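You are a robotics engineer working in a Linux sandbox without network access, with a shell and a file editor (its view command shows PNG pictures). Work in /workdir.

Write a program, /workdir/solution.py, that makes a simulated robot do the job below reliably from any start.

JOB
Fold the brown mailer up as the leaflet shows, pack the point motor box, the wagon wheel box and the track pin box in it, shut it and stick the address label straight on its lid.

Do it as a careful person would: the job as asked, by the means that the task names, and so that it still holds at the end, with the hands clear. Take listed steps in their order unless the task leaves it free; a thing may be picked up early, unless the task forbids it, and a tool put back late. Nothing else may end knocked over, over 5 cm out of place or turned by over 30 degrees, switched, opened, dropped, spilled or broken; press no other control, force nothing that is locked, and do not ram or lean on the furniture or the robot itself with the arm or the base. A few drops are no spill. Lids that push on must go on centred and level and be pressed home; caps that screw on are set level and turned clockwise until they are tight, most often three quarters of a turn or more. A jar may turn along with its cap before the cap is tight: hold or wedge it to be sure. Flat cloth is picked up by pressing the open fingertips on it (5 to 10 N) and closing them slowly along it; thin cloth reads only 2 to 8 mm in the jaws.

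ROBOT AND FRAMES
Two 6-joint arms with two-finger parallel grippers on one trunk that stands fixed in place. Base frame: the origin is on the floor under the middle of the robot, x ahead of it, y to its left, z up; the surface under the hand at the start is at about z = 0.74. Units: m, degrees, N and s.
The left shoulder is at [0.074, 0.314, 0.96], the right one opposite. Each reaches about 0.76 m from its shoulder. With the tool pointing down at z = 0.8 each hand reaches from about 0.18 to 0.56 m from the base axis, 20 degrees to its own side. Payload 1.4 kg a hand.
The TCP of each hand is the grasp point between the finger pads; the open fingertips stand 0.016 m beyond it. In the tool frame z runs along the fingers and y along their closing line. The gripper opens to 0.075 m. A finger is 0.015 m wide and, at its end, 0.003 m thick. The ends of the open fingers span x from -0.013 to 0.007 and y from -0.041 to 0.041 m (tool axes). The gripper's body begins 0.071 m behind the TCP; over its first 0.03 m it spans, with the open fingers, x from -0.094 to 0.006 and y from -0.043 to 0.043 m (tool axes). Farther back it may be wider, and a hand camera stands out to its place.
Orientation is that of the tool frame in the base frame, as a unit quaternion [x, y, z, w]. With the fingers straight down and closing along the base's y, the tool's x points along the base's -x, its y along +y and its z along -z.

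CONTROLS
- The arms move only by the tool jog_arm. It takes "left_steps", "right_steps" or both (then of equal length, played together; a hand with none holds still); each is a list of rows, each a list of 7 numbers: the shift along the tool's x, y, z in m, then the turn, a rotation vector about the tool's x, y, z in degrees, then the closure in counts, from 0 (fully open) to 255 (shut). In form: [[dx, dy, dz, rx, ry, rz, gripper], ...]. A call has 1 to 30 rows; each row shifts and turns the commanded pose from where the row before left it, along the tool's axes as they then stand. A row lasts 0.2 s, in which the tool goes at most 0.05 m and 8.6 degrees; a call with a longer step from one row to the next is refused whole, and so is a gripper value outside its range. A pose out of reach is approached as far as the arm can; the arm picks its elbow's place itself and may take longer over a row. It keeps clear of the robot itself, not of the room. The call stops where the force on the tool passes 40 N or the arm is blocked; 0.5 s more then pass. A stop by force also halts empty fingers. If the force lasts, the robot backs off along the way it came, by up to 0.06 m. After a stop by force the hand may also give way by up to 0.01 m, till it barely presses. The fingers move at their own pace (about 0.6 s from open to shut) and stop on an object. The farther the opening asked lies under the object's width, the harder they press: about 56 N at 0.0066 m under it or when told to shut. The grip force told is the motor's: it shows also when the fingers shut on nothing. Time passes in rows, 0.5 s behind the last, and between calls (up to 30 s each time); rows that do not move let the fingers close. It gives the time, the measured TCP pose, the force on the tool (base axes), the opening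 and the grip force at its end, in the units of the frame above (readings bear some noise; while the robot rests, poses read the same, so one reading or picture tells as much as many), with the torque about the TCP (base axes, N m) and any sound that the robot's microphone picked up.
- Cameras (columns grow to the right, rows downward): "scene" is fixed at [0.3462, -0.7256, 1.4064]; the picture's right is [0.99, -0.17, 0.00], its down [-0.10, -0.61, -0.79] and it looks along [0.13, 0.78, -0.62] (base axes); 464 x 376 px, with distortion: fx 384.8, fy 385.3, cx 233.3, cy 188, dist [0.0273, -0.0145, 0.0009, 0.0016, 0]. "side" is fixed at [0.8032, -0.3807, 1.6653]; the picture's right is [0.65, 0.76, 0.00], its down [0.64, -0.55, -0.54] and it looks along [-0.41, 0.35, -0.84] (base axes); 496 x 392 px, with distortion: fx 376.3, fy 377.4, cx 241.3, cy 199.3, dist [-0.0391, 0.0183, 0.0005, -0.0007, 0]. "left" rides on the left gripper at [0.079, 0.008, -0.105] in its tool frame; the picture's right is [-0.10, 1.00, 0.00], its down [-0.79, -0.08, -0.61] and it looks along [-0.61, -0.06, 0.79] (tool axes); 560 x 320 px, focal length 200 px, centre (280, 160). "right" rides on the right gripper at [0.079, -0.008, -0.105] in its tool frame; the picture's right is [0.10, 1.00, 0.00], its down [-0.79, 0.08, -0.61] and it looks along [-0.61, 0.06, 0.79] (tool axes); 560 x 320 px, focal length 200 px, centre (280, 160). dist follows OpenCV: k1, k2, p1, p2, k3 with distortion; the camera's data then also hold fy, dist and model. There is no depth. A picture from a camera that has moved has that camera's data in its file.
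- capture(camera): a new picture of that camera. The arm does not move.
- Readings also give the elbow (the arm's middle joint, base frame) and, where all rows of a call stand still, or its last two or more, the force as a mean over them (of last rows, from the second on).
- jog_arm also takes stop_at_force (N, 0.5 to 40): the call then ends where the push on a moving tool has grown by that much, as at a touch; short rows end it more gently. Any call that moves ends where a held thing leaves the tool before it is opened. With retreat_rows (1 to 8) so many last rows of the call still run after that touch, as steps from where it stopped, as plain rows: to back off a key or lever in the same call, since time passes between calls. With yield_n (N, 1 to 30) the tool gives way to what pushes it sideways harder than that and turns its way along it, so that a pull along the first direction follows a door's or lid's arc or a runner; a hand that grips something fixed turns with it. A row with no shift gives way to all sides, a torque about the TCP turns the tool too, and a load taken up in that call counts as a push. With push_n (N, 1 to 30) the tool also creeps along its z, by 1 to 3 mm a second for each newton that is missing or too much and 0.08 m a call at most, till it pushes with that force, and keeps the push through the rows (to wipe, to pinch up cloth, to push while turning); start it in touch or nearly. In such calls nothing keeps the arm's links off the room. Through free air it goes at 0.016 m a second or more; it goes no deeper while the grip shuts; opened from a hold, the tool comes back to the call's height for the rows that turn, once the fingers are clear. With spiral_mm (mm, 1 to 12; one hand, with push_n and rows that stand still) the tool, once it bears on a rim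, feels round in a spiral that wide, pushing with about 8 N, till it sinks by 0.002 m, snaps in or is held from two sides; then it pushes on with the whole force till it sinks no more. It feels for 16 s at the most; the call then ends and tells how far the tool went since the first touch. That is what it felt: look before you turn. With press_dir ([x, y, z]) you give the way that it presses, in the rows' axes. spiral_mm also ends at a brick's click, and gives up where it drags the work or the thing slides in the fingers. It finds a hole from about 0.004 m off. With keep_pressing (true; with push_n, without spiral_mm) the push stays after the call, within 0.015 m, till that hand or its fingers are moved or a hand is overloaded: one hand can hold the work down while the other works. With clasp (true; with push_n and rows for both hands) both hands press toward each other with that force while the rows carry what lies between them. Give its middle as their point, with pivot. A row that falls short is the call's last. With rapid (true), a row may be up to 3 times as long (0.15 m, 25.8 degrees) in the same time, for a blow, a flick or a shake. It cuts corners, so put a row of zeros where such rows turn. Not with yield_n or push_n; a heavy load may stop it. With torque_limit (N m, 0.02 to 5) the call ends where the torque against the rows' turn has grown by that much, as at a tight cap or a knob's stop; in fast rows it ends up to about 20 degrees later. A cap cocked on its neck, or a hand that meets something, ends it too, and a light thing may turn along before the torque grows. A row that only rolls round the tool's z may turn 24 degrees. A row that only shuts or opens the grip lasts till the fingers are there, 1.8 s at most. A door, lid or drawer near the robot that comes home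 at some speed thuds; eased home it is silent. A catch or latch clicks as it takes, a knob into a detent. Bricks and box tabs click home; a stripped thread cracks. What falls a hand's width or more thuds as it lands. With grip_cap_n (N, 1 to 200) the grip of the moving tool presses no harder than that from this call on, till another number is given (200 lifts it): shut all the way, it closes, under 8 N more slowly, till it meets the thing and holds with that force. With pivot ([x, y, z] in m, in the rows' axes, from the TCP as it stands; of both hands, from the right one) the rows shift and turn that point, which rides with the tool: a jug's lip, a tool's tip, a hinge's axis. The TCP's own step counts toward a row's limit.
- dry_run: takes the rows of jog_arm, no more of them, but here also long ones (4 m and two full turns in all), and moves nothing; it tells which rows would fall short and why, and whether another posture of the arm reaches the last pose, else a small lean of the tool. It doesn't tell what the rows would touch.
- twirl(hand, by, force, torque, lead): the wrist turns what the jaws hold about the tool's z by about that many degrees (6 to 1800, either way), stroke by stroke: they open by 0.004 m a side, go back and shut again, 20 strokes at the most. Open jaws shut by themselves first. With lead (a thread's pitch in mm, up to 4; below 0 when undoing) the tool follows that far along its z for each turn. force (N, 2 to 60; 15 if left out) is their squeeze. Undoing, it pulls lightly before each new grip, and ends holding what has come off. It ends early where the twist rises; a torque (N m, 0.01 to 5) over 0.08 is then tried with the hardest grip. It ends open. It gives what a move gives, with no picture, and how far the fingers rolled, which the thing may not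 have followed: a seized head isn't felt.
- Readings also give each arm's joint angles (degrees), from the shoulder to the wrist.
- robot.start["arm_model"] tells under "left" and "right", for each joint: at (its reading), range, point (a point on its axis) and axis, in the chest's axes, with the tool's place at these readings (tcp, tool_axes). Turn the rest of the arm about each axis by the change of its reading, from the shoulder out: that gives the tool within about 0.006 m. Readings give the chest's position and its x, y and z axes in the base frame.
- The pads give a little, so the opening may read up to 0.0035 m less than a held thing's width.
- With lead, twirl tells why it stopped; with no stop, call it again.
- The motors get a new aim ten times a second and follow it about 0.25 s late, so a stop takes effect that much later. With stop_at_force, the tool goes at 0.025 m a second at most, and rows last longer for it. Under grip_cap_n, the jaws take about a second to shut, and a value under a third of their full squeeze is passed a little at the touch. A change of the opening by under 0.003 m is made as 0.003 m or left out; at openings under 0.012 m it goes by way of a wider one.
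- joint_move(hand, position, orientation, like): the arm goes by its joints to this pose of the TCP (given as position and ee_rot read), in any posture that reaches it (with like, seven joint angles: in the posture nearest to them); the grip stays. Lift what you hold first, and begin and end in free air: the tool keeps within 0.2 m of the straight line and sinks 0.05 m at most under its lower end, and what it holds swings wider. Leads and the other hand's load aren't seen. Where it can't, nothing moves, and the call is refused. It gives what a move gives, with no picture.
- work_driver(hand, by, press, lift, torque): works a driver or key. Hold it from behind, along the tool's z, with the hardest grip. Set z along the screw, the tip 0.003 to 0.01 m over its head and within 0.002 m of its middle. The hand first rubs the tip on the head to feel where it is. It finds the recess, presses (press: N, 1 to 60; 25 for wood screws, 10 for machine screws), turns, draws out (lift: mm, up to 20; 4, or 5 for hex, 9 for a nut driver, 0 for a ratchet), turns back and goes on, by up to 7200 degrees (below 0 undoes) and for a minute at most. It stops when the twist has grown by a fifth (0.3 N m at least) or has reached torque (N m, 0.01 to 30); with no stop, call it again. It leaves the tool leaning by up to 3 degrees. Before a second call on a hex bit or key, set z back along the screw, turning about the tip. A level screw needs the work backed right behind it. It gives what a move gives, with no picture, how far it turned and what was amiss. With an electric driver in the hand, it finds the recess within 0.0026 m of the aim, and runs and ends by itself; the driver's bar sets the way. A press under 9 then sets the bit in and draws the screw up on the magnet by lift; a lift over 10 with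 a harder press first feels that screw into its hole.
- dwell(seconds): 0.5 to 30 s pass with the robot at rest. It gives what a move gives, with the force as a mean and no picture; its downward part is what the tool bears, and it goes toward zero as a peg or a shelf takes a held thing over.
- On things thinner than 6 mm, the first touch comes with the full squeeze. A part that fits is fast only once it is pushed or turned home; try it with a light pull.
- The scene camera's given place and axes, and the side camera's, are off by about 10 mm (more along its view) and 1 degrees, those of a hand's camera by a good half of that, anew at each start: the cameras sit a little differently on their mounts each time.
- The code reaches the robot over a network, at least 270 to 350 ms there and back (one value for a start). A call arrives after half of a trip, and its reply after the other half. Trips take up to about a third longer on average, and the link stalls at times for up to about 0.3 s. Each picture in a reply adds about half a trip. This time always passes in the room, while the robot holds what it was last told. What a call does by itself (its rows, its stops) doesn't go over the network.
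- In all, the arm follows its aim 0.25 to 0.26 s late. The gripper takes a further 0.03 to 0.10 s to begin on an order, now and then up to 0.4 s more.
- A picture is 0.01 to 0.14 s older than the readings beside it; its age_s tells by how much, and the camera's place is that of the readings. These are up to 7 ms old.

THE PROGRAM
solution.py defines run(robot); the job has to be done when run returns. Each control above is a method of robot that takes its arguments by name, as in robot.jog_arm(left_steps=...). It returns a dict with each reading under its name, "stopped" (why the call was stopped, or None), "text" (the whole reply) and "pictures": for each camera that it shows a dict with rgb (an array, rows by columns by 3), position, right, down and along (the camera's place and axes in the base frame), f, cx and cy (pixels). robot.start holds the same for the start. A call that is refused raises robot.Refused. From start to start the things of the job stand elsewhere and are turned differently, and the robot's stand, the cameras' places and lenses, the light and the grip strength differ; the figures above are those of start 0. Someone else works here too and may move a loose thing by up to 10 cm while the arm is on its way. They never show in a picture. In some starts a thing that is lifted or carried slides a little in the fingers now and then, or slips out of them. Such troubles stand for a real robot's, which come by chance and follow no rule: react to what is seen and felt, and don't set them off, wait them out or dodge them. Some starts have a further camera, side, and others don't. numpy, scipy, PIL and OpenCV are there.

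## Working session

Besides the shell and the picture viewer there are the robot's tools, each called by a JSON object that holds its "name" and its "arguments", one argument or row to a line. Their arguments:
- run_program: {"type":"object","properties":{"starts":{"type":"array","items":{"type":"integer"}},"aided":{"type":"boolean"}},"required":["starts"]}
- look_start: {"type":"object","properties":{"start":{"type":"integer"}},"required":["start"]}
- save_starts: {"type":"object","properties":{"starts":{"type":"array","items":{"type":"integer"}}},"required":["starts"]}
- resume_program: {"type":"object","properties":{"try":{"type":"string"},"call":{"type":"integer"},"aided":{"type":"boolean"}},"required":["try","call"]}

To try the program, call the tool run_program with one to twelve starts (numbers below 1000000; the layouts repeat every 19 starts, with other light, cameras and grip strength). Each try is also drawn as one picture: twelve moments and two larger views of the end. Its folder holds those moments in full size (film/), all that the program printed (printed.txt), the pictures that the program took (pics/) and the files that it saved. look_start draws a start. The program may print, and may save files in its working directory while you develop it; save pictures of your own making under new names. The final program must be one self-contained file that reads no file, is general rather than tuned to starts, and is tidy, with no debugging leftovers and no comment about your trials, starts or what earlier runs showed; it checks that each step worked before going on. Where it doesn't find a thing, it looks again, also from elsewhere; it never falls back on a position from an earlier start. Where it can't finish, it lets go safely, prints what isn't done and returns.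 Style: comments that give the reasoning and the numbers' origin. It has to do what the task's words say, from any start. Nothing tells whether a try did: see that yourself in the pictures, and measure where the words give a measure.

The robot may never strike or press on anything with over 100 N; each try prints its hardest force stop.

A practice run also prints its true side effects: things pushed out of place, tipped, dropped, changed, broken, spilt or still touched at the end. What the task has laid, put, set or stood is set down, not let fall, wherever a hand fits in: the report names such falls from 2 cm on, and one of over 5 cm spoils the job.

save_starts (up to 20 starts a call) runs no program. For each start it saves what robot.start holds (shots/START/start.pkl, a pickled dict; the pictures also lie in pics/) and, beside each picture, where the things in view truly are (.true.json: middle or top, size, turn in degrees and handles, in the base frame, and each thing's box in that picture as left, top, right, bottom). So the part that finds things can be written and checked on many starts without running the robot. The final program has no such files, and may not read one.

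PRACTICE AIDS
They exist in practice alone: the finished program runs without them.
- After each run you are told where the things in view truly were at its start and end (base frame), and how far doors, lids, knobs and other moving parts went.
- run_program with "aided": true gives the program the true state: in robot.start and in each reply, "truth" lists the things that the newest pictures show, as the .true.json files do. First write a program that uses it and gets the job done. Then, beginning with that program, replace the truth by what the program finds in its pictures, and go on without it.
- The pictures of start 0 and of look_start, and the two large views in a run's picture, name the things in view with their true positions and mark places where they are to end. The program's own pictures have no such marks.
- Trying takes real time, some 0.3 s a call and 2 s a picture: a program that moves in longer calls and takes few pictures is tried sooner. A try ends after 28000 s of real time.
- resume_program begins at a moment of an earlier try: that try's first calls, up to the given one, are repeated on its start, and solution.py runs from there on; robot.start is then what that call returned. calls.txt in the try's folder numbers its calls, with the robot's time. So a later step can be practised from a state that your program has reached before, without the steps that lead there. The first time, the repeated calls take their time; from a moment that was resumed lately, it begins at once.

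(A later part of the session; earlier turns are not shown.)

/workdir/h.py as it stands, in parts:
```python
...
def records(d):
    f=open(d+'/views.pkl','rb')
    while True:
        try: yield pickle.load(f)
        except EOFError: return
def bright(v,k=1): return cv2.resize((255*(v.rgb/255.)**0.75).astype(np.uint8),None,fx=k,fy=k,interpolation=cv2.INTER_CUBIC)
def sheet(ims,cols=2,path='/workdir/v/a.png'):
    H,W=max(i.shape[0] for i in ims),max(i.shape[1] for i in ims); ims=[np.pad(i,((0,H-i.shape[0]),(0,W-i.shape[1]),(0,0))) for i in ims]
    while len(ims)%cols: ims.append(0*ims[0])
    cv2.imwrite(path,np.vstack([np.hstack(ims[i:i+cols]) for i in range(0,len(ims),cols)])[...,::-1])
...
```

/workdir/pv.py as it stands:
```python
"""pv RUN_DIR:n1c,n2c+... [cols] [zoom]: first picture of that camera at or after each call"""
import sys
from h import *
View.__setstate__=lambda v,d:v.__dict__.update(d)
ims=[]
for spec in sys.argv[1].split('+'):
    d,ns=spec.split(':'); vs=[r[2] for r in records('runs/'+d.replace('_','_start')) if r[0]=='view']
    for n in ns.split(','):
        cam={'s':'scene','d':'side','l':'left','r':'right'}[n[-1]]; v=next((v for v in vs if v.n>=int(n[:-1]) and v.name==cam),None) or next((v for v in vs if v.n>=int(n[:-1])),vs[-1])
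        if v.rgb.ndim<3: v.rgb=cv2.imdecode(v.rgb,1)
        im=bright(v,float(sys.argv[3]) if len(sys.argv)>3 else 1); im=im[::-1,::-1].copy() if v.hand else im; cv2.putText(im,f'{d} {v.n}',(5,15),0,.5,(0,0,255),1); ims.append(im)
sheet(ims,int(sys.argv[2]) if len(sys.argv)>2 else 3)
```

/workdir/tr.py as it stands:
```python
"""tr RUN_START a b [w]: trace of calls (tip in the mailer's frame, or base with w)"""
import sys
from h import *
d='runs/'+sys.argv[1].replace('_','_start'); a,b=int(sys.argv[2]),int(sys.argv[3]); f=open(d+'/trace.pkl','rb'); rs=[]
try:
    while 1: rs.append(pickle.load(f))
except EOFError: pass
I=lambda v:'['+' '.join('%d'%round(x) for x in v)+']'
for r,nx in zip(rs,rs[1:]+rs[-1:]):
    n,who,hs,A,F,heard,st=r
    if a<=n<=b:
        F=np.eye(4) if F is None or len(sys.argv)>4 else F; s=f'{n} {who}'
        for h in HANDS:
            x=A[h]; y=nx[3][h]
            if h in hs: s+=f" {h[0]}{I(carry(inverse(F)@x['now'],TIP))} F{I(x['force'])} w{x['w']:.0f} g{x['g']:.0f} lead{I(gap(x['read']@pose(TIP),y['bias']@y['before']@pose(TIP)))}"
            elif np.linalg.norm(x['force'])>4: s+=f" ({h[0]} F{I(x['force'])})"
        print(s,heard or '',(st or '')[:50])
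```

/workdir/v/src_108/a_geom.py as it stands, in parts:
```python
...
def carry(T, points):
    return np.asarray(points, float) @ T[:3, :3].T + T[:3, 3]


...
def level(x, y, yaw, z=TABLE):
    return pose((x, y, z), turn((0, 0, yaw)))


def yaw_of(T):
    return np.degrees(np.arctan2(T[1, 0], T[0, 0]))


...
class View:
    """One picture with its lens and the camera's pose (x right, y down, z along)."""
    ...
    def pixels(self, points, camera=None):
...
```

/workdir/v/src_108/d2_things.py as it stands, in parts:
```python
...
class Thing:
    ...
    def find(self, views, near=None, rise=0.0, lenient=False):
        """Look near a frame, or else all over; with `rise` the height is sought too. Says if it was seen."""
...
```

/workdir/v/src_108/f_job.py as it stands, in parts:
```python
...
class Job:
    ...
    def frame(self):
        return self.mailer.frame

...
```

```bash
cd /workdir && cat src/d2_things.py
```

```text
# ---------------------------------------------------------------- seeing the other things

def marks(points, facing, weight):
    """Rows of a template: a point, the side that it is seen from, and how far the thing's look is expected there."""
    points = np.reshape(points, (-1, 3))
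    return np.c_[points, np.broadcast_to(facing, points.shape), np.broadcast_to(weight, len(points))]


def slab_marks(length, width, height, depths, middle=0.0):
    """Template of a block whose top is at z = 0: points just inside and outside its outline, at several depths."""
    rows = []
    for out, half, span in (((1, 0, 0), length, width), ((-1, 0, 0), length, width),
                            ((0, 1, 0), width, length), ((0, -1, 0), width, length)):
        out = np.array(out, float)
        edge = out * half / 2 + np.outer(np.linspace(-0.42, 0.42, 7), np.cross(UP, out) * span) + (middle, 0, 0)
        for d in depths:
            # The outline runs along the foot of a side that faces the camera, and along the top of the others.
            rows += [marks(edge - d * out, UP, 1), marks(edge + d * out, -out, -1),
                     marks(edge + d * out - height * UP, out, -1), marks(edge - (height - min(d, height / 2)) * UP, out, 1)]
    return np.vstack(rows)


def masked(view, mailer, panels):
    """The view with these panels of the mailer counted as hidden."""
    view = copy(view)
    view.hidden = view.hidden.copy()
    for name in panels:
        cover(view, carry(mailer.panel(name), SLABS[name].pieces[0]))
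    return view


def ramp(x, width):
    return np.clip(x / width, -1, 1).astype(np.float32)


def brown(view):
    """Card is 0.46 redder than blue by the table's measure, the board 0.3; the dark and the boxes are left out."""
    return ramp(np.minimum.reduce([view.red - view.blue - 0.2, 0.6 - view.red, view.light + 1.6]), 0.12)


def whiteness(view):
    """Each pixel's light as a share of the brightest near it, with print and other thin dark things wiped out."""
    light = cv2.morphologyEx(view.light, cv2.MORPH_CLOSE, np.ones((11 if view.hand else 3,) * 2, np.uint8))
    return np.exp(light - cv2.dilate(light, np.ones((161 if view.hand else 61,) * 2, np.uint8)))


class Thing:
    """A thing that is found by its look; its frame lies in the middle of its top unless said otherwise."""

    def __init__(self, name, looks, template, solid, top, region, yaws, size=None, rough=None):
        """The template's marks hug the edges; the rough one's, if there is one, lie well inside the faces.

        Each of the looks turns a view into a picture of likeness, -1 to 1, and has its own column of weights.
        """
        self.name, self.looks, self.template, self.solid, self.size = name, looks, template, Solid(solid), size
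        self.top, self.region, self.yaws, self.frame = top, region, yaws, None
        self.rough, self.least = (template, 0.4) if rough is None else (rough, 0.58)    # the share that must agree

    def agreement(self, views, images, places, template):
        """For places (x, y, yaw, z): how much more speaks for each than for a chance likeness, and how much was in sight."""
        c, s = cosd(places[:, 2:3]), sind(places[:, 2:3])
        X, facing = (np.stack([c * x - s * y, s * x + c * y, z + 0 * c], -1) for x, y, z in (template.T[:3], template.T[3:6]))
        X += places[:, None, [0, 1, 3]]
        score, support = np.zeros((2, len(places)))
        for view, image in zip(views, images):
            uv = view.pixels(X)
            seen = view.shows(uv) & (view.depth(X) > 25) & (((view.pose[:3, 3] - X) * facing).sum(-1) > 0)
            seen = seen * np.minimum(view.f[0] / np.maximum(view.depth(X), 25), 1.2) ** 2     # a near view tells more
            for look, weights in zip(image, template.T[6:]):
                score += (seen * view.sample(uv, look)) @ weights
                support += seen @ abs(weights)
        return score - 0.6 * self.least * support, support

    def climb(self, views, images, template, place, steps, rounds):
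        """Step to the best neighbouring place, with steps that halve whenever none is better."""
        moves = np.unique(np.stack(np.meshgrid(*[(-1, 0, 1)] * 4), -1).reshape(-1, 4) * steps, axis=0)
        for _ in range(4 * rounds):
            score, support = self.agreement(views, images, place + moves, template)
            best = score.argmax()
            place = place + moves[best]
            if not moves[best].any():
                moves, rounds = moves / 2, rounds - 1
                if not rounds:
                    break
        return score[best], place

    def images(self, views):
        return [[look(view) for look in self.looks] for view in views]

    def places(self, views):
        """The likeliest frames in the thing's whole region."""
        images = self.images(views)
        x0, x1, y0, y1 = self.region
        spots = block(range(x0, x1, 10), range(y0, y1, 10), [0]) @ np.eye(3, 4) + (0, 0, 0, self.top)
        if self.size:       # where nothing of the right look is near, there is no need to try
            ring = marks(block((-14, 0, 14), (-14, 0, 14), [0]), UP, 1)
            score, support = self.agreement(views, images, spots, ring)
            spots = spots[score > -0.85 * support]
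        places = (spots[::1 if self.size else 3, None] + np.outer(self.yaws, (0, 0, 1, 0))).reshape(-1, 4)
        few = self.rough[::1 + len(self.rough) // 70]
        score = np.concatenate([[]] + [self.agreement(views, images, places[i:i + 3000], few)[0] for i in range(0, len(places), 3000)])
        seeds = []
        for place in places[np.argsort(-score)[:400]]:
            if len(seeds) < 8 and all(np.linalg.norm(place - seed) > 22 for seed in seeds):
                seeds.append(place)
        return [level(*seed) for seed in seeds]

    def find(self, views, near=None, rise=0.0, lenient=False):
        """Look near a frame, or else all over; with `rise` the height is sought too. Says if it was seen."""
        images = self.images(views)

        def best(frames):
            tries = [self.climb(views, images, self.rough, np.r_[T[:2, 3], yaw_of(T), T[2, 3]], (6, 6, 6, 0), 2) for T in frames]
            return max(tries, key=lambda t: t[0])[1]

        frames = self.places(views) if near is None else [near]
        if not frames:
            return False
        places = [best(frames)]
        if max(self.yaws) > 180:    # a box's coloured side is easily taken for the stripe on its top
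            places = [best(level(*places[0]) @ level(x, y, yaw, 0) for x, y in ((0, 0), (0, 14), (0, -14), (0, 28), (0, -28), (28, 0), (-28, 0)))
                      for yaw in (0, 180)]
        place = max((self.climb(views, images, self.template, place, (3, 3, 3, rise), 5) for place in places), key=lambda t: t[0])[1]
        (score,), (support,) = self.agreement(views, images, place[None], self.rough)
        points = carry(level(*place), self.rough[:, :3])
        in_sight = np.any([view.sees(points) for view in views], axis=0).mean()
        self.quality = (score + 0.6 * self.least * support) / max(support, 0.05 * abs(self.rough[:, 6:]).sum()) * min(in_sight / 0.55, 1)
        seen = self.quality > self.least - 0.1 * lenient
        if seen:
            self.frame = level(*place)
        return seen


def pale(view):
    """The boxes' printed band is at most 0.2 redder than blue by the table's measure, their board 0.36."""
    return ramp(np.minimum(0.26 - view.red + view.blue, (view.light + 0.9) / 3), 0.1)


def box(name, size, colour):
    """A box has one colour, but for a pale band along its top, from 7 to 60 per cent of its width."""
    length, width, height = size
    stripes = [block(np.linspace(-0.4, 0.4, 7) * length, np.multiply(across, width), [0]) for across in ((-0.35, 0.03), (0.16, 0.42))]
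    template = np.r_[slab_marks(*size, (1, 3, 7)), marks(np.vstack(stripes), UP, 1)]
    template = np.c_[template, -0.4 * (template[:, 6] < 0)]
    across = np.where(template[:, 5] > 0, template[:, 1] / width, 1)
    template[across < 0.1, 6:] = -0.5, 1
    return Thing(name, [colour, pale], template[across > -0.42], [block((-length / 2, length / 2), (-width / 2, width / 2), (-height, 0))],
                 TABLE + BOARD + height, (150, 830, -330, 660), range(0, 360, 20), size)


BOARD = 6.0         # thickness of the board that the boxes lie on
FEEDER = 75.0       # height of the label's feeder
CURL = 2.0          # and of the label's free end above it


def other_things():
    """The boxes, largest first, the label on its feeder, the board and the leaflet; measures are from pictures."""
    boxes = [box("point motor box", (85, 50, 17), lambda v: ramp(np.minimum(-0.07 - v.red, 0.3 - abs(v.blue)), 0.08)),
             box("wagon wheel box", (75, 45, 16), lambda v: ramp(np.minimum.reduce([-0.32 - v.blue - v.red, 0.45 - v.red, v.light + 1]), 0.2)),
             box("track pin box", (60, 40, 16), lambda v: ramp(v.red + 0.3 * v.blue - 0.4, 0.25))]
    # The white label's last 24 mm stand out over the near edge of the feeder, and curl up a little. The
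    # feeder has under 0.45 of the label's light and the table 0.7 to 0.85, so each needs a look of its own.
    label, feeder = slab_marks(80, 60, 0, (0.7, 2, 6)), slab_marks(118, 120, FEEDER, (8,), 43) * (1, 1, 1, 1, 1, 1, -0.7)
    label = label[(label[:, 6] < 0) | (label[:, 5] > 0)]
    label[:, 2] = np.interp(label[:, 0], (-40, -16), (CURL, 0))
    label = np.r_[label, feeder[(feeder[:, 0] > 0) | (feeder[:, 2] < -9)], marks(block((55, 75), (-40, -20, 0, 20, 40), [0]), UP, -3)]
    free = (label[:, 0] < -8) & (label[:, 2] >= 0)
    label = np.c_[label[:, :6], label[:, 6] * ~free, label[:, 6] * free]
    faces = np.r_[marks(block((-2, 14, 30), (-20, 0, 20), [0]), UP, 3), marks(block((0, 25), (-45, 45), [0]), UP, -3),
                  marks(block((55, 85), (-45, 0, 45), [0]), UP, -2), marks(block((-28,), (-20, 0, 20), [0]), UP, 1),
                  slab_marks(118, 120, FEEDER, (14,), 43).reshape(16, 7, 7)[np.arange(16) % 4 > 0, 1::2].reshape(-1, 7) * (1, 1, 1, 1, 1, 1, -1)]
    label = Thing("label", [lambda v: ramp(whiteness(v) - 0.56, 0.14), lambda v: ramp(whiteness(v) - 0.87, 0.07)], label,
                  [block((-16, 102), (-60, 60), (-FEEDER, 0)), block((-41, 0), (-31, 31), (-2, 1))],
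                  TABLE + FEEDER, (230, 680, -620, -120), range(-50, 51, 10), (80, 60, 0), faces)
    board = Thing("board", [lambda v: ramp(np.maximum(v.red - v.blue - 0.15, -0.15 - v.red), 0.1)], slab_marks(110, 240, BOARD, (3, 10)),
                  [block((-55, 55), (-120, 120), (-BOARD, 0))], TABLE + BOARD, (200, 780, 130, 600), range(0, 180, 10), (110, 240, BOARD))
    # The leaflet's frame is the middle of its foot; it leans at 60 degrees and has ten dark pictures in three rows.
    slope = turn((0, -60, 0))
    pictures = np.r_[block((140, 225), (-153, -52, 52, 153), [0]), block([55], (-85, 102), [0]), block([55], (-145, 80), [0])]
    paper = np.r_[block((188, 115), (-195, -98, 4, 104, 200), [0]), block((20, 55), (-190, -20, 25, 185), [0])]
    sheet = np.r_[marks(pictures @ slope.T, slope[:, 2], -1.5), marks(paper @ slope.T, slope[:, 2], 1)]
    leaflet = Thing("leaflet", [lambda v: ramp(v.light - cv2.blur(v.light, (41, 41)), 0.15)], sheet,
                    [np.r_[block((0, 165), (-212, 212), [0]), block([155], (-212, 212), [268])]], TABLE, (540, 950, -250, 250), range(-30, 31, 6))
    return boxes, label, board, leaflet


def mailer_thing(mailer):
    """The mailer in its present shape as a thing to look for: it is brown all over."""
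    flat = block(range(-120, 310, 16), range(-232, 240, 16), [CARD])
    points = np.vstack([carry(T, flat[covers(name, flat[:, :2])]) for name, T in unfold(mailer.angles).items()])
    return Thing("mailer", [brown], marks(points, UP, 1), SLABS["floor"].pieces, TABLE, (180, 600, -250, 250), range(-45, 46, 5), (1, 1, 1))
```

```bash
cd /workdir && python3 tr.py 109_103 636 720 w | cut -c1-170 | head -50; python3 - <<'E'
from h import *
View.__setstate__=lambda v,d:v.__dict__.update(d)
for r in records('runs/109_start103'):
    if r[0]=='view' and r[1]>=636:
        T=r[3].get('wagon wheel box'); print(r[1],r[2].name,{k:v for k,v in T.items() if k in('middle','top','turn','n','size')},end='\n' if r[1]%3==0 else ' ')
E
python3 pv.py 109_103:645s,648l,650l,654l,658l,664l 3
```

```text
636 grasp:389 pinch:393 l[502 436 752] F[0 0 0] w44 g11 lead[1 -2 -1 0 0 0]  
637 put_box:66 pack_box:113 l[499 435 796] F[1 0 -1] w44 g11 lead[3 -1 0 0 0 0]  
638 travel:133 approach:168 l[430 19 876] F[-2 1 0] w22 g0 lead[0 0 0 0 0 0] thud stopped in row 14 (left hand): the held thing left
639 let_go:263 insist:284 l[430 19 876] F[0 0 0] w36 g0 lead[0 0 0 0 0 0]  
640 let_go:270 insist:284 l[432 18 919] F[0 0 -1] w36 g0 lead[-2 0 2 0 0 0]  
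641 travel:133 park:162 l[272 472 950] F[0 0 0] w36 g0 lead[-2 -2 0 0 0 0]  
642 travel:133 approach:168 l[434 37 890] F[-1 1 0] w75 g0 lead[0 -2 0 0 0 0]  
644 approach:175 seen_inside:93 l[435 37 889] F[-2 2 -1] w75 g0 lead[-2 -1 1 0 0 0]  
645 settle:386 approach:176 l[433 36 889] F[1 1 0] w75 g0 lead[-1 -1 2 0 0 0]  
646 settle:386 approach:176 l[434 34 891] F[-1 0 -1] w75 g0 lead[-1 0 1 0 0 0]  
647 settle:386 approach:176 l[434 35 890] F[1 0 0] w75 g0 lead[-1 0 1 0 0 0]  
652 travel:133 take_box:44 l[362 84 808] F[-1 0 2] w67 g0 lead[0 0 -2 0 0 0]  
656 travel:133 take_box:44 l[396 108 808] F[-1 0 0] w75 g0 lead[-3 2 -1 0 1 0]  
658 take_box:48 pack_box:110 l[404 105 763] F[-1 0 2] w75 g0 lead[0 3 0 0 0 0]  
659 settle:386 take_box:49 l[405 107 762] F[-2 0 0] w75 g0 lead[0 4 0 0 0 0]  
660 settle:386 take_box:49 l[404 109 762] F[1 0 -1] w75 g0 lead[0 3 0 0 0 0]  
661 settle:386 take_box:49 l[405 110 762] F[0 0 -1] w75 g0 lead[0 1 1 0 0 0]  
665 travel:133 spot:102 l[419 326 917] F[0 -1 0] w75 g0 lead[1 4 3 0 0 0]  
669 let_go:263 insist:284 l[417 324 916] F[1 0 1] w75 g0 lead[2 3 1 0 0 0]  
670 let_go:270 insist:284 l[408 323 957] F[0 1 -1] w75 g0 lead[0 0 3 0 0 0]  
671 travel:133 park:162 l[270 474 949] F[1 1 0] w75 g0 lead[0 -4 1 -1 0 0]  
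672 travel:133 take_box:44 l[404 115 804] F[1 0 0] w75 g0 lead[-2 0 2 0 0 0]  
674 take_box:48 pack_box:110 l[403 111 762] F[0 1 1] w75 g0 lead[1 -1 1 0 0 1]  
675 settle:386 take_box:49 l[403 110 762] F[0 -1 -1] w75 g0 lead[3 -1 3 0 0 0]  
676 settle:386 take_box:49 l[405 110 764] F[1 0 0] w75 g0 lead[2 -1 3 0 0 0]  
677 settle:386 take_box:49 l[405 110 765] F[-1 0 -2] w75 g0 lead[1 0 2 0 0 0]  
681 travel:133 spot:102 l[421 333 922] F[-1 -1 0] w75 g0 lead[-1 -3 -2 0 0 0]  
685 let_go:263 insist:284 l[422 334 923] F[-1 0 0] w75 g0 lead[-1 -1 -1 0 0 0]  
686 let_go:270 insist:284 l[416 335 967] F[-1 0 -1] w75 g0 lead[-2 -1 0 0 0 0]  
687 travel:133 park:162 l[272 470 950] F[0 0 -1] w75 g0 lead[-2 0 0 0 0 0]  
688 travel:133 take_box:44 l[402 116 806] F[0 0 0] w75 g0 lead[-1 0 0 0 0 0]  
690 take_box:48 pack_box:110 l[405 109 764] F[0 0 0] w75 g0 lead[-1 1 -1 0 0 0]  
691 settle:386 take_box:49 l[404 111 762] F[1 -1 1] w75 g0 lead[-1 1 1 0 0 0]  
692 settle:386 take_box:49 l[403 111 763] F[1 0 -1] w75 g0 lead[-1 0 1 0 0 0]  
693 settle:386 take_box:49 l[403 109 764] F[0 -1 0] w75 g0 lead[0 1 1 0 0 0]  
697 travel:133 spot:102 l[420 328 918] F[-1 0 0] w75 g0 lead[0 2 2 0 0 0]  
701 let_go:263 insist:284 l[419 326 917] F[1 0 0] w75 g0 lead[1 2 1 0 0 0]  
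702 let_go:270 insist:284 l[410 325 960] F[0 0 -1] w75 g0 lead[0 1 1 0 0 0]  
703 travel:133 park:162 l[272 471 951] F[1 0 0] w75 g0 lead[144 -149 10 2 1 50]  
643 left {'size': [0.075, 0.045, 0.016], 'n': 643} 648 left {'size': [0.075, 0.045, 0.016], 'n': 648}
649 left {'size': [0.075, 0.045, 0.016], 'n': 649} 650 scene {'size': [0.075, 0.045, 0.016], 'n': 650} 651 side {'size': [0.075, 0.045, 0.016], 'n': 651}
653 left {'size': [0.075, 0.045, 0.016], 'n': 653} 654 scene {'size': [0.075, 0.045, 0.016], 'n': 654}
655 side {'size': [0.075, 0.045, 0.016], 'n': 655} 657 left {'size': [0.075, 0.045, 0.016], 'n': 657}
662 left {'size': [0.075, 0.045, 0.016], 'n': 662} 663 scene {'size': [0.075, 0.045, 0.016], 'n': 663}
664 side {'size': [0.075, 0.045, 0.016], 'n': 664} 666 left {'size': [0.075, 0.045, 0.016], 'n': 666}
667 scene {'size': [0.075, 0.045, 0.016], 'n': 667} 668 side {'size': [0.075, 0.045, 0.016], 'n': 668} 673 left {'size': [0.075, 0.045, 0.016], 'n': 673} 678 left {'size': [0.075, 0.045, 0.016], 'n': 678}
679 scene {'size': [0.075, 0.045, 0.016], 'n': 679} 680 side {'size': [0.075, 0.045, 0.016], 'n': 680} 682 left {'size': [0.075, 0.045, 0.016], 'n': 682} 683 scene {'size': [0.075, 0.045, 0.016], 'n': 683} 684 side {'size': [0.075, 0.045, 0.016], 'n': 684}
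689 left {'size': [0.075, 0.045, 0.016], 'n': 689} 694 left {'size': [0.075, 0.045, 0.016], 'n': 694} 695 scene {'size': [0.075, 0.045, 0.016], 'n': 695} 696 side {'size': [0.075, 0.045, 0.016], 'n': 696}
698 left {'size': [0.075, 0.045, 0.016], 'n': 698} 699 scene {'size': [0.075, 0.045, 0.016], 'n': 699}
700 side {'size': [0.075, 0.045, 0.016], 'n': 700} 
```

View /workdir/v/a.png

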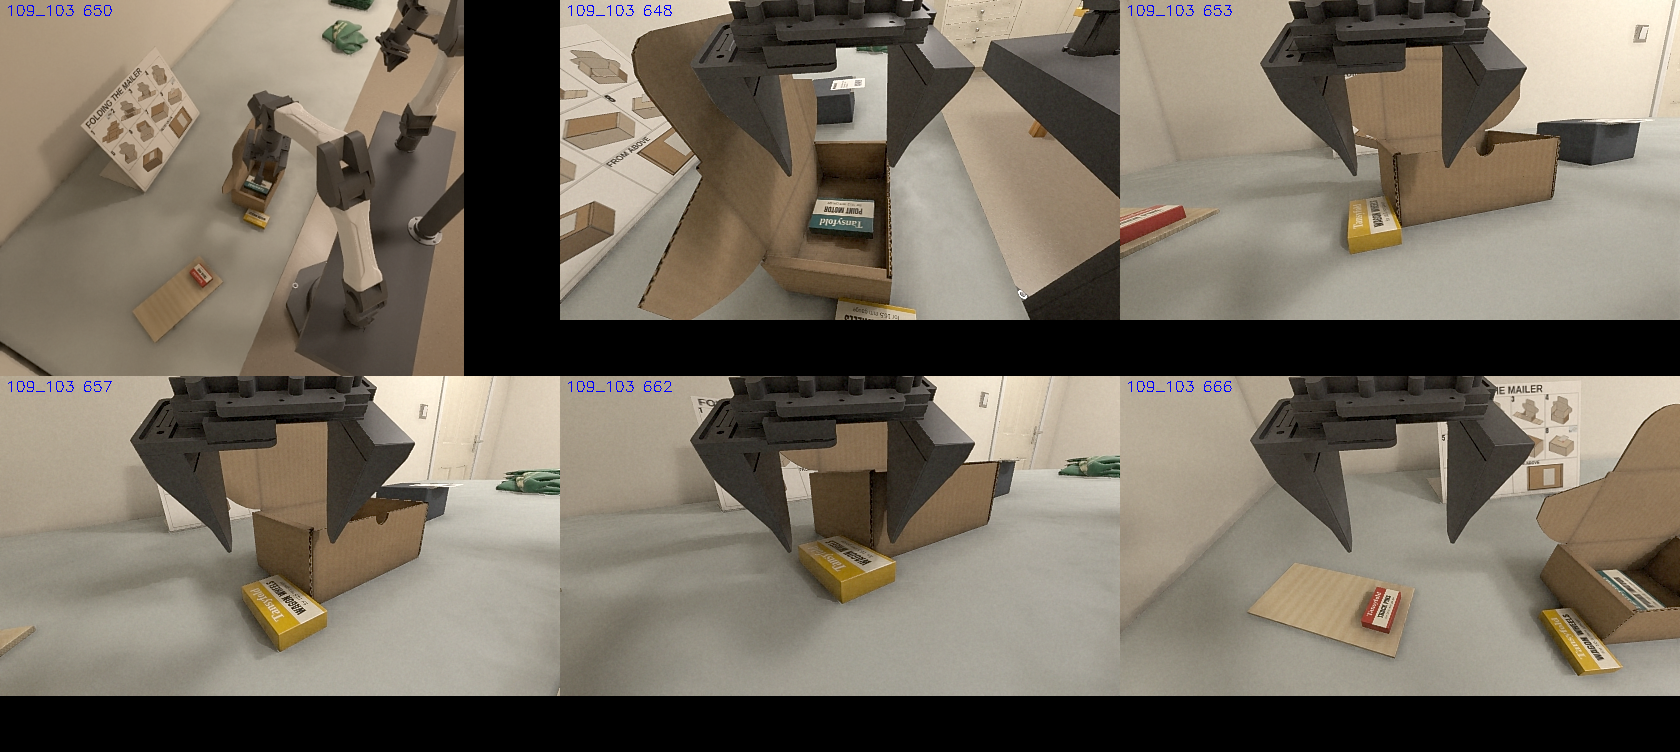

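```bash
cd /workdir && sed -n 1,76p h.py | cut -c1-200; cat mk
```

```text
"""dev harness for the real program"""
import glob, pickle, time, os, sys, traceback, types, copyreg, json
lib=types.ModuleType('lib'); sys.modules['lib']=lib
_src=os.path.join(os.getcwd(),'src') if os.path.isdir('src') else '/workdir/src'
for _f in sorted(glob.glob(_src+'/*.py')): exec(compile(open(_f).read(),_f,'exec'),lib.__dict__)
from lib import *
np.set_printoptions(precision=1,suppress=True,linewidth=200)
TN={'front wall':'front','back wall':'back','lid':'lid','tuck flap':'tuck','tuck':'tuck','lid tuck':'tuck'}
for _h in HANDS: TN.update({f'{_h} front ear':f'{_h} front ear',f'{_h} back ear':f'{_h} back ear',f'{_h} outer wall':f'{_h} outer',f'{_h} wall top':f'{_h} top',f'{_h} inner wall':f'{_h} inner',f'{_h} 
short=lambda n:''.join(w[0] for w in n.split()[:-1]).upper()+n.split()[-1]
def tight(r,lim=12): return ' '.join(f'{k}={v:.0f}' for k,v in sorted(r.items(),key=lambda x:x[1]) if v<lim).replace('fingers ','f:')
def _vstate(v):
    d={k:x for k,x in v.__dict__.items() if k not in('smooth','even','red','blue','light','dbg')}
    d['rgb']=cv2.imencode('.png',v.rgb)[1]; d['hidden']=cv2.imencode('.png',v.hidden)[1]; return d
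def _vset(v,d):
    v.__dict__.update(d); v.rgb=cv2.imdecode(v.rgb,1); v.hidden=cv2.imdecode(v.hidden,0); v.smooth=cv2.GaussianBlur(v.rgb.astype(np.float32),(0,0),0.7); v.balance(v.grey)
View.__getstate__=_vstate; View.__setstate__=_vset
def _tset(t,d):
    b,*r=other_things(); t.__dict__.update({x.name:x for x in b+r}[d['name']].__dict__); t.__dict__.update(d)
Thing.__getstate__=lambda t:{k:x for k,x in t.__dict__.items() if k not in('looks','likeness','template','rough','solid','region','yaws')}; Thing.__setstate__=_tset
Rig.__getstate__=lambda r:{k:x for k,x in r.__dict__.items() if k not in('robot',)}|{'reply':{k:x for k,x in r.reply.items() if k not in('pictures','truth')}}
class Rec:
    def __init__(s,robot,n=0):
        s.r=robot; s.start=robot.start; s.Refused=robot.Refused; s.f=open('log.txt','w'); s.n=n; s.T={}; s.vf=open('views.pkl','wb'); s.t0=time.time(); s.eat(robot.start)
    def eat(s,r):
        for t in r.get('truth',[]): s.T[t['name'].replace('brown mailer ','')]=dict(t,n=s.n)
    def __getattr__(s,n):
        if n.startswith('__'): raise AttributeError(n)
        def f(**k):
            r=getattr(s.r,n)(**k); s.n+=1
            if n=='capture': s.eat(r)
            if r.get('stopped'): s.p('   STOP',s.n,r['stopped'][:110])
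            for key in r:
                if 'sound' in key or 'hear' in key or 'reach' in key: s.p('   NOTE',s.n,key[:30],str(r[key])[:80]); open('notes.txt','a').write(r['text']+'\n')
            return r
        return f
    def p(s,*a): print(*[round(float(x),1) if isinstance(x,(float,np.floating)) else x for x in a],file=s.f,flush=True)
    def true_angles(s,since=-1): return {TN[n]:t['now'] for n,t in s.T.items() if 'now' in t and t['n']>since and n in TN}
    def true_frame(s,n='brown mailer',a=90):
        m=s.T.get(n); return m and level(m['centre'][0]*1000,m['centre'][1]*1000,m['yaw']+a,TABLE if n=='brown mailer' else m['centre'][2]*1000)
B=None
def log(*a): B.p(*a) if B else print(*a)
lib.log=log; lib.B_LOG=lambda *a: (B or 'grip' in a[0]) and a[1]<(10 if B else 6) and log(*a)
_look=Rig.look
def look(rig,c):
    v=_look(rig,c); v.grey=rig.greys[c]
    if B: v.n=B.n; pickle.dump(('view',B.n,v,B.T),B.vf); B.vf.flush()
    return v
Rig.look=look
_see=Job.see
def see(job,first=None,ranges=None,*a,**k):
    creases=ranges or {}
    if not B: return _see(job,first,creases,*a,**k)
    n=B.n; pickle.dump(('see',n,job.mailer,(first,creases,a,k)),B.vf); who=sys._getframe(1).f_code.co_name; F0=job.frame
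    try: f=_see(job,first,creases,*a,**k)
    except Trouble: log(f'[{B.n}] {who} LOST',{short(c):round(x) for c,x in B.true_angles(n).items() if abs(x-job.angles[c])>5}); raise
    A=B.true_angles(n); F=B.true_frame(); d=gap(F0,job.frame)[[0,1,5]]
    out=' '.join(f"{short(c)}={job.angles[c]:.0f}"+(f"/{A[c]:.0f}" if c in A else '') for c in CREASES if c in creases or c in A and abs(A[c]-job.angles[c])>5)
    if who in('approach','drive') and not creases and not out and abs(d).max()<(5 if who=='approach' else 12) and f.share>.65 and B.T['brown mailer']['tilt']<2: return f
    log(f'[{B.n}] {who} {B.n-n}v {f.share:.2f}/{f.met}','moved%s'%d if abs(d).max()>2.5 else '','e%s'%gap(F,job.frame)[[0,1,5]].round() if F is not None else '',('TILT%s'%B.T['brown mailer']['tilt'] i
    return f
Job.see=see
def check(job,tag):
    pickle.dump((B.n,job,B.T),open(f'ck_{tag}.pkl','wb')); log('CHECK',tag,B.n,f'{time.time()-B.t0:.0f}s cpu{time.process_time():.0f}',job.frame[:2,3].round(),round(yaw_of(job.frame)))
lib.B_MARK=lambda job,tag:check(job,tag) if B else MARKS.append(f"{tag}({job.frame[0,3]:.0f},{job.frame[1,3]:.0f},{yaw_of(job.frame):.0f})")
MARKS=[]
def runner(robot,body,ck=None):
    global B,JOB
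    B=Rec(robot)
    if ck: B.n,job,B.T=pickle.load(open(ck,'rb')); job.rig.robot=B; job.__dict__.update({'tipped':False,**job.__dict__}); job.rig.__dict__.setdefault('clicks',0); [a.__dict__.setdefault('bias',np.eye(
    else: job=Job(B)
    JOB=job
    try:
        for tag in body(job) or (): check(job,tag)
    except Exception: log(traceback.format_exc()[-700:])
    finally: job.__dict__.pop('see',0); pickle.dump((B.n,job,B.T),open('ck_last.pkl','wb'))
#!/usr/bin/env python3
"""mk 'body' | mk RUN_START:tag 'body' [RUN_START:tag 'body' ...]   ('>stage' in a body runs all stages from there on)"""
import sys,re
ST=['survey','fold_ends','fold_sides','pack','close','stick_label']
a=sys.argv[1:]; a=['',a[0]] if len(a)==1 else a
s="import os; os.environ['OPENBLAS_NUM_THREADS']='1'\nimport sys; sys.path.insert(0,'/workdir')\nimport h as H\nfrom h import *\ncv2.setNumThreads(1)\n"; cases=[]
for i,(ck,body) in enumerate(zip(a[::2],a[1::2])):
    body=re.sub(r'>(\w+)(?:\.\.(\w+))?$',lambda m:'\n'.join(f'{x}(job)' for x in ST[ST.index(m[1]):ST.index(m[2] or ST[-1])+1]),body)
    s+=f"def body{i}(job):\n"+''.join('    '+l+'\n' for l in body.split('\n')); p=None
    if ck:
        d,t=ck.split(':'); p=f"/workdir/runs/{d.replace('_','_start')}/ck_{t}.pkl"
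        print(d,[l[:22] for l in open(p.rsplit('/',1)[0]+'/log.txt') if l.startswith('CHECK '+t+' ')])
    cases.append(f"({p!r},body{i})")
open('/workdir/solution.py','w').write(s+f"def run(robot): pick(robot,[{','.join(cases)}])\n")
```

```bash
cd /workdir && cat > t92.py <<'E'
from h import *
vs={r[2].n:(r[2],r[3]) for r in records('runs/109_start103') if r[0]=='view' and r[1]>=648}
n,job,T=pickle.load(open('runs/109_start103/ck_last.pkl','rb'))
b=job.boxes[0]; F0=b.frame.copy(); print(F0[:3,3],yaw_of(F0))
ims=[]
for n in (653,657,662,673,678,694):
    v,T=vs[n]; t=T['wagon wheel box']; Ft=level(t['centre'][0]*1000,t['centre'][1]*1000,t['yaw'],t['centre'][2]*1000+8)
    b.frame=F0; ok=b.find([v],F0,2); print(n,ok,round(b.quality,2),b.frame[:3,3],round(yaw_of(b.frame)),'true',Ft[:3,3],t['yaw'])
    if n in(657,662):
        a=[np.repeat(((l(v)+1)*127).astype(np.uint8)[...,None],3,2) for l in b.looks]
        for im in a:
            for p,w in zip(v.pixels(carry(b.frame,b.template[:,:3])),b.template[:,6]): cv2.circle(im,tuple(int(x) for x in p),1,(255,0,0) if w>0 else (0,0,255),-1) if 0 else 0
        ims+=[bright(v)]+a
sheet(ims,3)
E
python3 t92.py
```

```text
[406.6 112.6 762. ] -0.5625
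653 True 0.65 [405.1 107.7 757. ] -1 true [407. 110. 756.] 0.0
657 True 0.69 [409.7 105.3 753. ] -1 true [407. 110. 756.] 0.0
662 True 0.42 [429.1 159.6 765.8] 176 true [407. 110. 756.] 0.0
673 True 0.72 [409.2 107.3 754.4] 0 true [407. 110. 756.] 0.0
678 True 0.51 [409.2 105.8 754.9] -1 true [407. 110. 756.] 0.0
694 True 0.53 [415.1  98.6 749.4] 0 true [407. 110. 756.] 0.0
```

View /workdir/v/a.png

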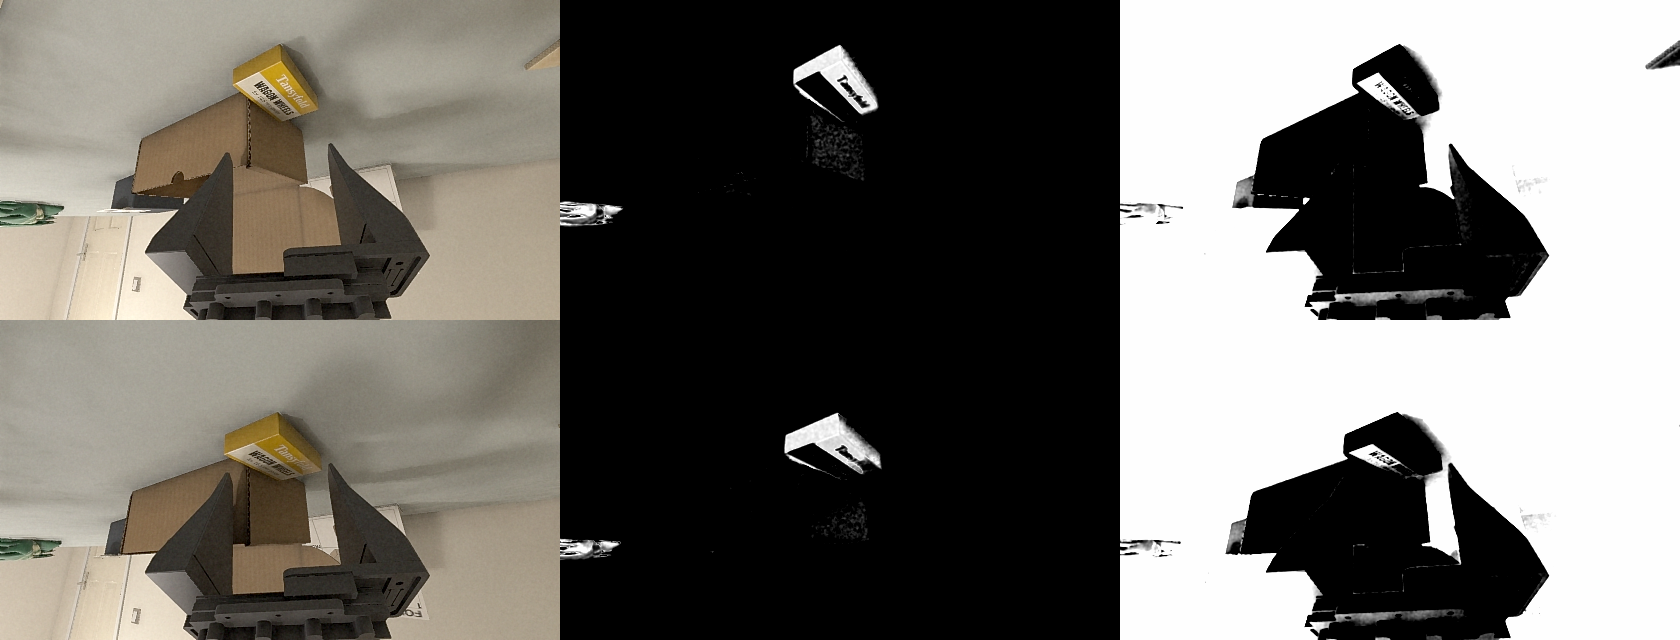

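```bash
cd /workdir && cat src/j_close.py src/l_run.py; cat ed.py
```

```text
# ---------------------------------------------------------------- closing

LID_X = HALF_X + WALL               # the lid's crease on the flat blank
TUCK_X = LID_X + LID
WINGS = [hand + " wing" for hand in HANDS]


def wing_key(job, hand, lid, wing):
    """On a wing from its tip and slightly from outside; this one grip serves to turn both wing and lid."""
    k = SIDE[hand]
    panel = job.mailer.folded({"lid": lid, hand + " wing": wing}).panel(hand + " wing")
    return panel @ astride((LID_X + 62, k * (LID_Y + 43), CARD / 2), (-cosd(33), -k * sind(33), 0), (-sind(33), k * cosd(33), 0))


def wings_in(job):
    job.see("left", {"lid": (-8, 60), **dict.fromkeys(WINGS, (-4, 96))}, least=3, doubt=3)
    return min(job.angles[name] for name in WINGS) > 76 and job.angles["lid"] > 20


def fold_wings(job):
    """Turn both wings in and lower the lid until they stand inside the side walls, which then hold them."""
    rig = job.rig

    def key(hand, lid=None, wing=None):
        """Where the lid leans back, the hands do not follow it: they are at the end of their reach."""
        return wing_key(job, hand, max(job.angles["lid"], 2) if lid is None else lid, job.angles[hand + " wing"] if wing is None else wing)

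    def sweep(lid, wing):
        ends = [(max(job.angles["lid"], 2), lid)] + [(job.angles[name], job.angles[name] if wing is None else wing) for name in WINGS]
        steps = np.linspace(*np.transpose(ends), 2 + int(np.ptp(ends, axis=1).max() / 5))[1:]
        rig.both({hand: [key(hand, step[0], step[1 + i]) for step in steps] for i, hand in enumerate(HANDS)}, 120, 15)
        job.expect(dict(zip(("lid", *WINGS), steps[-1])))

    def act():
        shift_mailer(job, lambda: closing_station(job), move_tray)
        for hand in HANDS:
            job.approach(hand, lambda: withdrawn(key(hand), 45), 30, ranges={"lid": job.angles["lid"] + np.array([-8, 8])})
            job.busy.add(hand)
        rig.both({hand: [key(hand)] for hand in HANDS}, 80, 12)
        for hand in HANDS:
            rig.pinch(hand, 0.8, 4.5)
        if job.angles["lid"] < 12:
            sweep(62, None)         # so that the lid will rest at some 30 degrees, and keep the wings in
        sweep(10, None)
        sweep(10, 90.5)
        sweep(41, 90.3)
        rig.play({hand: [(arm.aim_q, 24)] for hand, arm in job.arms.items()}, may_stop=True)
        rig.both({hand: [withdrawn(key(hand), 45)] for hand in HANDS}, 80, 15)
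        job.busy.clear()
        job.expect({"lid": 36, **dict.fromkeys(WINGS, 87)})

    job.insist("turning the wings in", act, lambda: wings_in(job))


def tuck_key(job, lid, tuck, twist):
    """On the tuck flap from its left edge, so that the last joint turns it; `twist` turns the hand about the vertical."""
    T = job.mailer.folded({"lid": lid, "tuck": tuck}).panel("tuck") @ astride((TUCK_X + 44, 62, CARD / 2), (0, -1, 0), (1, 0, 0))
    return about(carry(T, TIP), UP, twist) @ T


def take_flap(job):
    """Pinch the tuck flap's left edge; returns the hand's twist."""
    posture = (10, 50, 110, -50, 10, 110)       # the wrist lies level, turned as far in as it goes

    def beside(twist):
        """The wrist does not turn as far back as the flap stands; the closing jaws gather it in."""
        keys = [tuck_key(job, job.angles["lid"], tuck, twist) for tuck in (job.angles["tuck"], max(job.angles["tuck"], 14))]
        return pose(keys[0][:3, 3], keys[1][:3, :3])

    # The wrist's middle joint goes no lower than 2 degrees and loses 5 on the way, so it starts at 9 however the mailer lies.
    a, b = (job.arms["left"].solve(beside(twist), posture)[0][4] for twist in (15, 25))
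    twist = np.clip(15 + (9 - a) * 10 / max(b - a, 5), -6, 24)
    job.approach("left", lambda: withdrawn(beside(twist), 40), 40, like=posture,
                 ranges={name: job.angles[name] + np.array([-8, 8]) for name in ("lid", "tuck")}, doubt=3)
    gathered = tuck_key(job, job.angles["lid"] + 2, max(job.angles["tuck"], 14), twist)
    job.rig.go("left", beside(twist), (gathered, 10), speed=60, slack=25)
    job.rig.pinch("left", 0.8, 4.5)
    return twist


def crease_tuck(job):
    """Bend the tuck flap until it stands at about 50 degrees; a right fingertip keeps the lid from giving way."""
    rig = job.rig

    def prop(back):
        """The hand leans far to its own side, which keeps the elbow bent."""
        point = carry(unfold({**job.angles, "lid": job.angles["lid"] + 1})["lid"], (LID_X + 30, -35, -back))
        return job.frame @ tool(point, (0, 42), 90, CORNER + (0, 2, 0))

    def act():
        job.approach("right", lambda: prop(20), 0)
        rig.go("right", prop(0), speed=40)
        rig.settle("right")
        job.busy.add("right")
        twist = take_flap(job)
        lid, tuck = max(job.angles["lid"] - 2, 38), max(job.angles["tuck"], 14)
        job.expect({"lid": lid, "tuck": 54})
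        rig.go("left", *(tuck_key(job, lid, a, twist) for a in (*np.linspace(tuck, 98, 7)[1:], 84, 70, 54)), speed=70, slack=25)
        job.release("left", 25, 40)
        rig.go("right", prop(30))
        job.busy.clear()
        job.expect({"tuck": 48})

    def check():
        job.see("left", {"lid": (20, 80), "tuck": (-10, 90)}, least=2)
        return job.angles["tuck"] > 32

    job.insist("creasing the tuck flap", act, check)


def raise_lid(job):
    """A lid that has gone down with the flap outside stays there by the wings' friction, so it is lifted by the flap."""
    twist, tuck = take_flap(job), max(job.angles["tuck"], 40)
    way = (*np.linspace(job.angles["lid"], 26, 5)[1:], 40)      # its crease springs back by some 15 degrees
    job.rig.go("left", *(tuck_key(job, lid, tuck, twist) for lid in way), speed=60, slack=25)
    job.expect({"lid": 40, "tuck": tuck})
    job.release("left", 25, 40)
    job.see("left", {"lid": (20, 80), "tuck": (-10, 90)}, least=2)


def vee_key(job, lid, tuck, r=54.0, off=3.0, lean=None, opening=None):
    """The left hand's open fingertips: one on the tuck flap, r from its crease, and one so far off the lid.

    With lean and opening given, only the fingertip on the lid is kept in place.
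    """
    panels = unfold({"back": 90, "lid": lid, "tuck": tuck})
    on_tuck, on_lid = carry(panels["tuck"], (TUCK_X + r, 20, 0)), carry(panels["lid"], (TUCK_X - 36, 20, -off))
    point, finger = (on_tuck, -1) if lean is None else (on_lid, 1)
    if lean is None:
        span, normal = on_lid - on_tuck, panels["lid"][:3, 2]
        lean = max(0, np.degrees(np.arctan2(span[2], span[0])))
        opening = np.clip(span @ normal / (normal @ (cosd(lean), 0, sind(lean))), 0 if tuck > 70 else 58, OPEN)
    R = turn((0, -lean, 0)) @ fork((0, 0, 0), 0, 25, -90)[:3, :3]
    return job.frame @ pose(point - R @ (CORNER + (0, finger * opening / 2, 0)), R), opening


def tuck_tip(job):
    """How far the tuck flap's tip is inside the front wall, and how far above it."""
    x, _, z = carry(unfold(job.angles)["tuck"], (TUCK_X + 68, 0, 0))
    return x + HALF_X - CARD / 2, z - WALL


def tucked(job):
    inside, above = tuck_tip(job)
    return above < -3 and (inside > -4 or job.angles["lid"] > 83)     # a flap left outside holds the lid at 75


def tuck_in(job):
    """Bend the tuck flap to 120 degrees, at which its tip passes inside the front wall, and lower the lid.

    The light mailer slides back under this push until it meets a right fingertip. The lid gives way too,
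    and the left fingertip slips on the flap, so each step is watched.
    """
    rig, arm = job.rig, job.arms["left"]

    def behind(back):
        return job.frame @ pose((HALF_X + 4 + back, -22, 64), turn((0, 10, 0))) @ fork((0, 0, 0), 0, 52, 90, CORNER)

    def felt(name, crease, finger):
        """The angle at which this panel would lie against a left fingertip."""
        corners = block((-2, 8), [finger * arm.opening / 2], [16])
        x, _, z = carry(inverse(job.mailer.folded({name: 0}).panel(name)) @ arm.now(), corners).T
        return np.degrees(np.arctan2(z - CARD / 2, x - crease)).max()

    def spot():
        """How far from its crease the fingertip is on the flap."""
        return carry(inverse(job.mailer.panel("tuck")) @ arm.now(), CORNER - (0, arm.opening / 2, 0))[0] - TUCK_X

    def look():
        """The hand hides much of the lid and a wing hides the flap, so the fingertips' places count for more than the pictures."""
        lid = felt("lid", LID_X, 1)
        job.expect({"lid": lid + 3})
        tuck = felt("tuck", TUCK_X, -1)
        job.expect({"tuck": tuck})
        fit = job.see("left", {"lid": (lid - 3, max(lid + 16, 84)), "tuck": (min(tuck - 50, 25), tuck + 10)}, least=3, doubt=3)
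        job.expect({"lid": max(job.angles["lid"], felt("lid", LID_X, 1) - 1)})
        tuck = felt("tuck", TUCK_X, -1)
        if job.angles["tuck"] < min(tuck - 22, 90) and fit.leads["tuck"] > 10:
            raise Trouble("the flap has slipped from under the finger")
        job.expect({"tuck": tuck})
        B_LOG("    felt", 0, job.angles["lid"], tuck)
        if tuck_tip(job)[0] < -15 and (job.angles["lid"] > 62 or spot() < 28):     # pushing on would only sink it farther
            raise Trouble("the lid gives way before the flap does")

    def steer(push, most, off, *way):
        """Lead the spot of the flap that the fingertip is on to where it lies at these angles.

        The command leads the hand by some 12 mm, mostly for the joints' friction; `push` is the share of that which is kept.
        """
        finger, flap, r = CORNER - (0, arm.opening / 2, 0), job.mailer.panel("tuck"), np.clip(spot(), 20, 58)
        lead = carry(between(arm.now(), arm.true(arm.aim_q), push), finger) - carry(flap, (TUCK_X + r, 20, 0))
        B_LOG("    steer", 0, r, lead, np.array(tuck_tip(job)))
        rig.go("left", *((pose(lead) @ T, w) for T, w in (vee_key(job, *step, min(r, most), off) for step in way)), speed=50, slack=15)
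        look()

    job.approach("right", lambda: withdrawn(behind(10), 35), 0)
    rig.go("right", behind(10), speed=40)
    job.busy.add("right")
    lid, tuck = job.angles["lid"], job.angles["tuck"]
    job.approach("left", lambda: vee_key(job, lid - 1, tuck - 15)[0], vee_key(job, lid - 1, tuck - 15)[1])
    job.busy.add("left")
    if np.linalg.norm(gap(job.arms["right"].now(), behind(0))[:3]) > 35:
        raise Trouble("the mailer has moved away")
    rig.go("right", job.arms["right"].pressing(behind(0), -job.frame[:3, 0]), speed=25)
    keys = [vee_key(job, *step) for step in np.linspace((lid + 2, tuck), (51, 92), 4)]
    rig.go("left", *((arm.pressing(T, 1.5 * job.frame[:3, 0]), w) for T, w in keys), speed=50, slack=15)
    look()
    for _ in range(5):
        steer(1, 58, 3, (job.angles["lid"] - 3, job.angles["tuck"] + 8), (46, min(job.angles["tuck"] + 32, 122)))
        if tuck_tip(job)[0] > 6:
            break
    for off in (-2, -5, -8):    # now the other fingertip leads; let go too early, the tip would spring out over the wall
        if tuck_tip(job)[0] > 2 and tuck_tip(job)[1] > -13:
            steer(0.3, 36, off, ((job.angles["lid"] + 67) / 2, 118), (67, 112))
    if not tucked(job):
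        raise Trouble("the flap's tip does not get inside the front wall")
    rig.go("right", behind(10), withdrawn(behind(15), 70), slack=30)
    # The flap is let go before the lid sinks on: bent in too far, its tip would land on the boxes.
    way = ((min(job.angles["lid"] + 3, 69), 28, 56), (69, 20, 62), (71, 12, OPEN))
    rig.go("left", *(vee_key(job, a, 112, 36, 0, lean, w) for a, lean, w in way), speed=50, slack=15)
    job.expect({"lid": 70, "tuck": 100})
    job.busy.discard("right")
    job.park("right")
    rig.go("left", *(vee_key(job, a, 90, 36, 0, (90 - a) / 2, OPEN) for a in (77, 84, 90)), slack=15, stop_at_force=14)
    job.expect({"lid": 86, "tuck": 90})
    job.lift("left")


def press_lid(job):
    """The flap's friction holds the lid wherever it is left, so its front edge is pressed onto the walls; says if it got there."""
    def key(z):
        return job.frame @ tool((-38, 0, z), (12, -12))

    job.approach("left", lambda: key(110), 0)
    job.rig.go("left", key(TOP + 8), key(TOP), speed=40)
    job.rig.bear("left", 10)
    home = carry(job.arms["left"].now(), TIP)[2] < TABLE + TOP     # 10 N sink a shut lid by some 4 mm
    job.expect({"lid": 91})
    job.lift("left")
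    return home


def closing_station(job):
    """Far enough out for the hands to lie level beside the lid, and near enough to reach behind it with the elbow well bent."""
    return job.station((452, -10, 0), (5, 12, 2))


def close(job):
    felt = [False]

    def act():
        if job.angles["lid"] < 25 and not wings_in(job):
            fold_wings(job)
        if job.angles["lid"] > 52 and not tucked(job):
            raise_lid(job)
        if job.angles["tuck"] < 32:
            crease_tuck(job)
        if not tucked(job):
            tuck_in(job)
        felt.append(press_lid(job))

    def check():
        """In the pictures the walls' top edges can pass for a shut lid's, so it must have been felt to be down as well."""
        job.see("left", {"lid": (-8, 94 if felt[-1] else 82), "tuck": (20, 120)}, least=2)
        return felt[-1] and job.angles["lid"] > 83 and tucked(job)      # the pictures err by up to 5 degrees

    fold_wings(job)
    B_MARK(job, "wings")
    crease_tuck(job)
    B_MARK(job, "tuck")
    job.insist("shutting the lid", act, check)
    job.expect({"lid": 91, "tuck": 90})
    B_MARK(job, "shut")


# ---------------------------------------------------------------- the job

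STEPS = (("finding the blank", survey), ("folding its ends up", fold_ends), ("rolling its sides in", fold_sides),
         ("packing the boxes", pack), ("shutting the lid", close), ("sticking the label on", stick_label))


def run(robot):
    job = Job(robot)
    for done, (_, step) in enumerate(STEPS):
        try:
            step(job)
        except Exception as why:    # whatever it is, the hands must still let go
            print(f"Given up ({why}). Not done: {', '.join(name for name, _ in STEPS[done:])}.")
            try:
                job.let_go()
            except (Trouble, robot.Refused) as trouble:
                print(f"The hands could not be taken away: {trouble}")
            return
    print("The mailer is folded, packed, shut and labelled.")
import glob,sys
sys.tracebacklimit=0
def path(f): return f if '/' in f else glob.glob('/workdir/src/'+f+'*')[0]
def sub(f,*pairs):
    f=path(f); s=open(f).read()
    for a,b in zip(pairs[::2],pairs[1::2]):
        if s.count(a)!=1: print('FAILED',f,s.count(a),a[:90]); continue
        s=s.replace(a,b)
    open(f,'w').write(s)
def cut(f,a,b,new):
    f=path(f); s=open(f).read()
    if s.count(a)!=1: return print('FAILED cut',f,s.count(a),a[:90])
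    i=s.index(a); k=s.index(b,i+1) if b else len(s)
    open(f,'w').write(s[:i]+new+s[k:])
```

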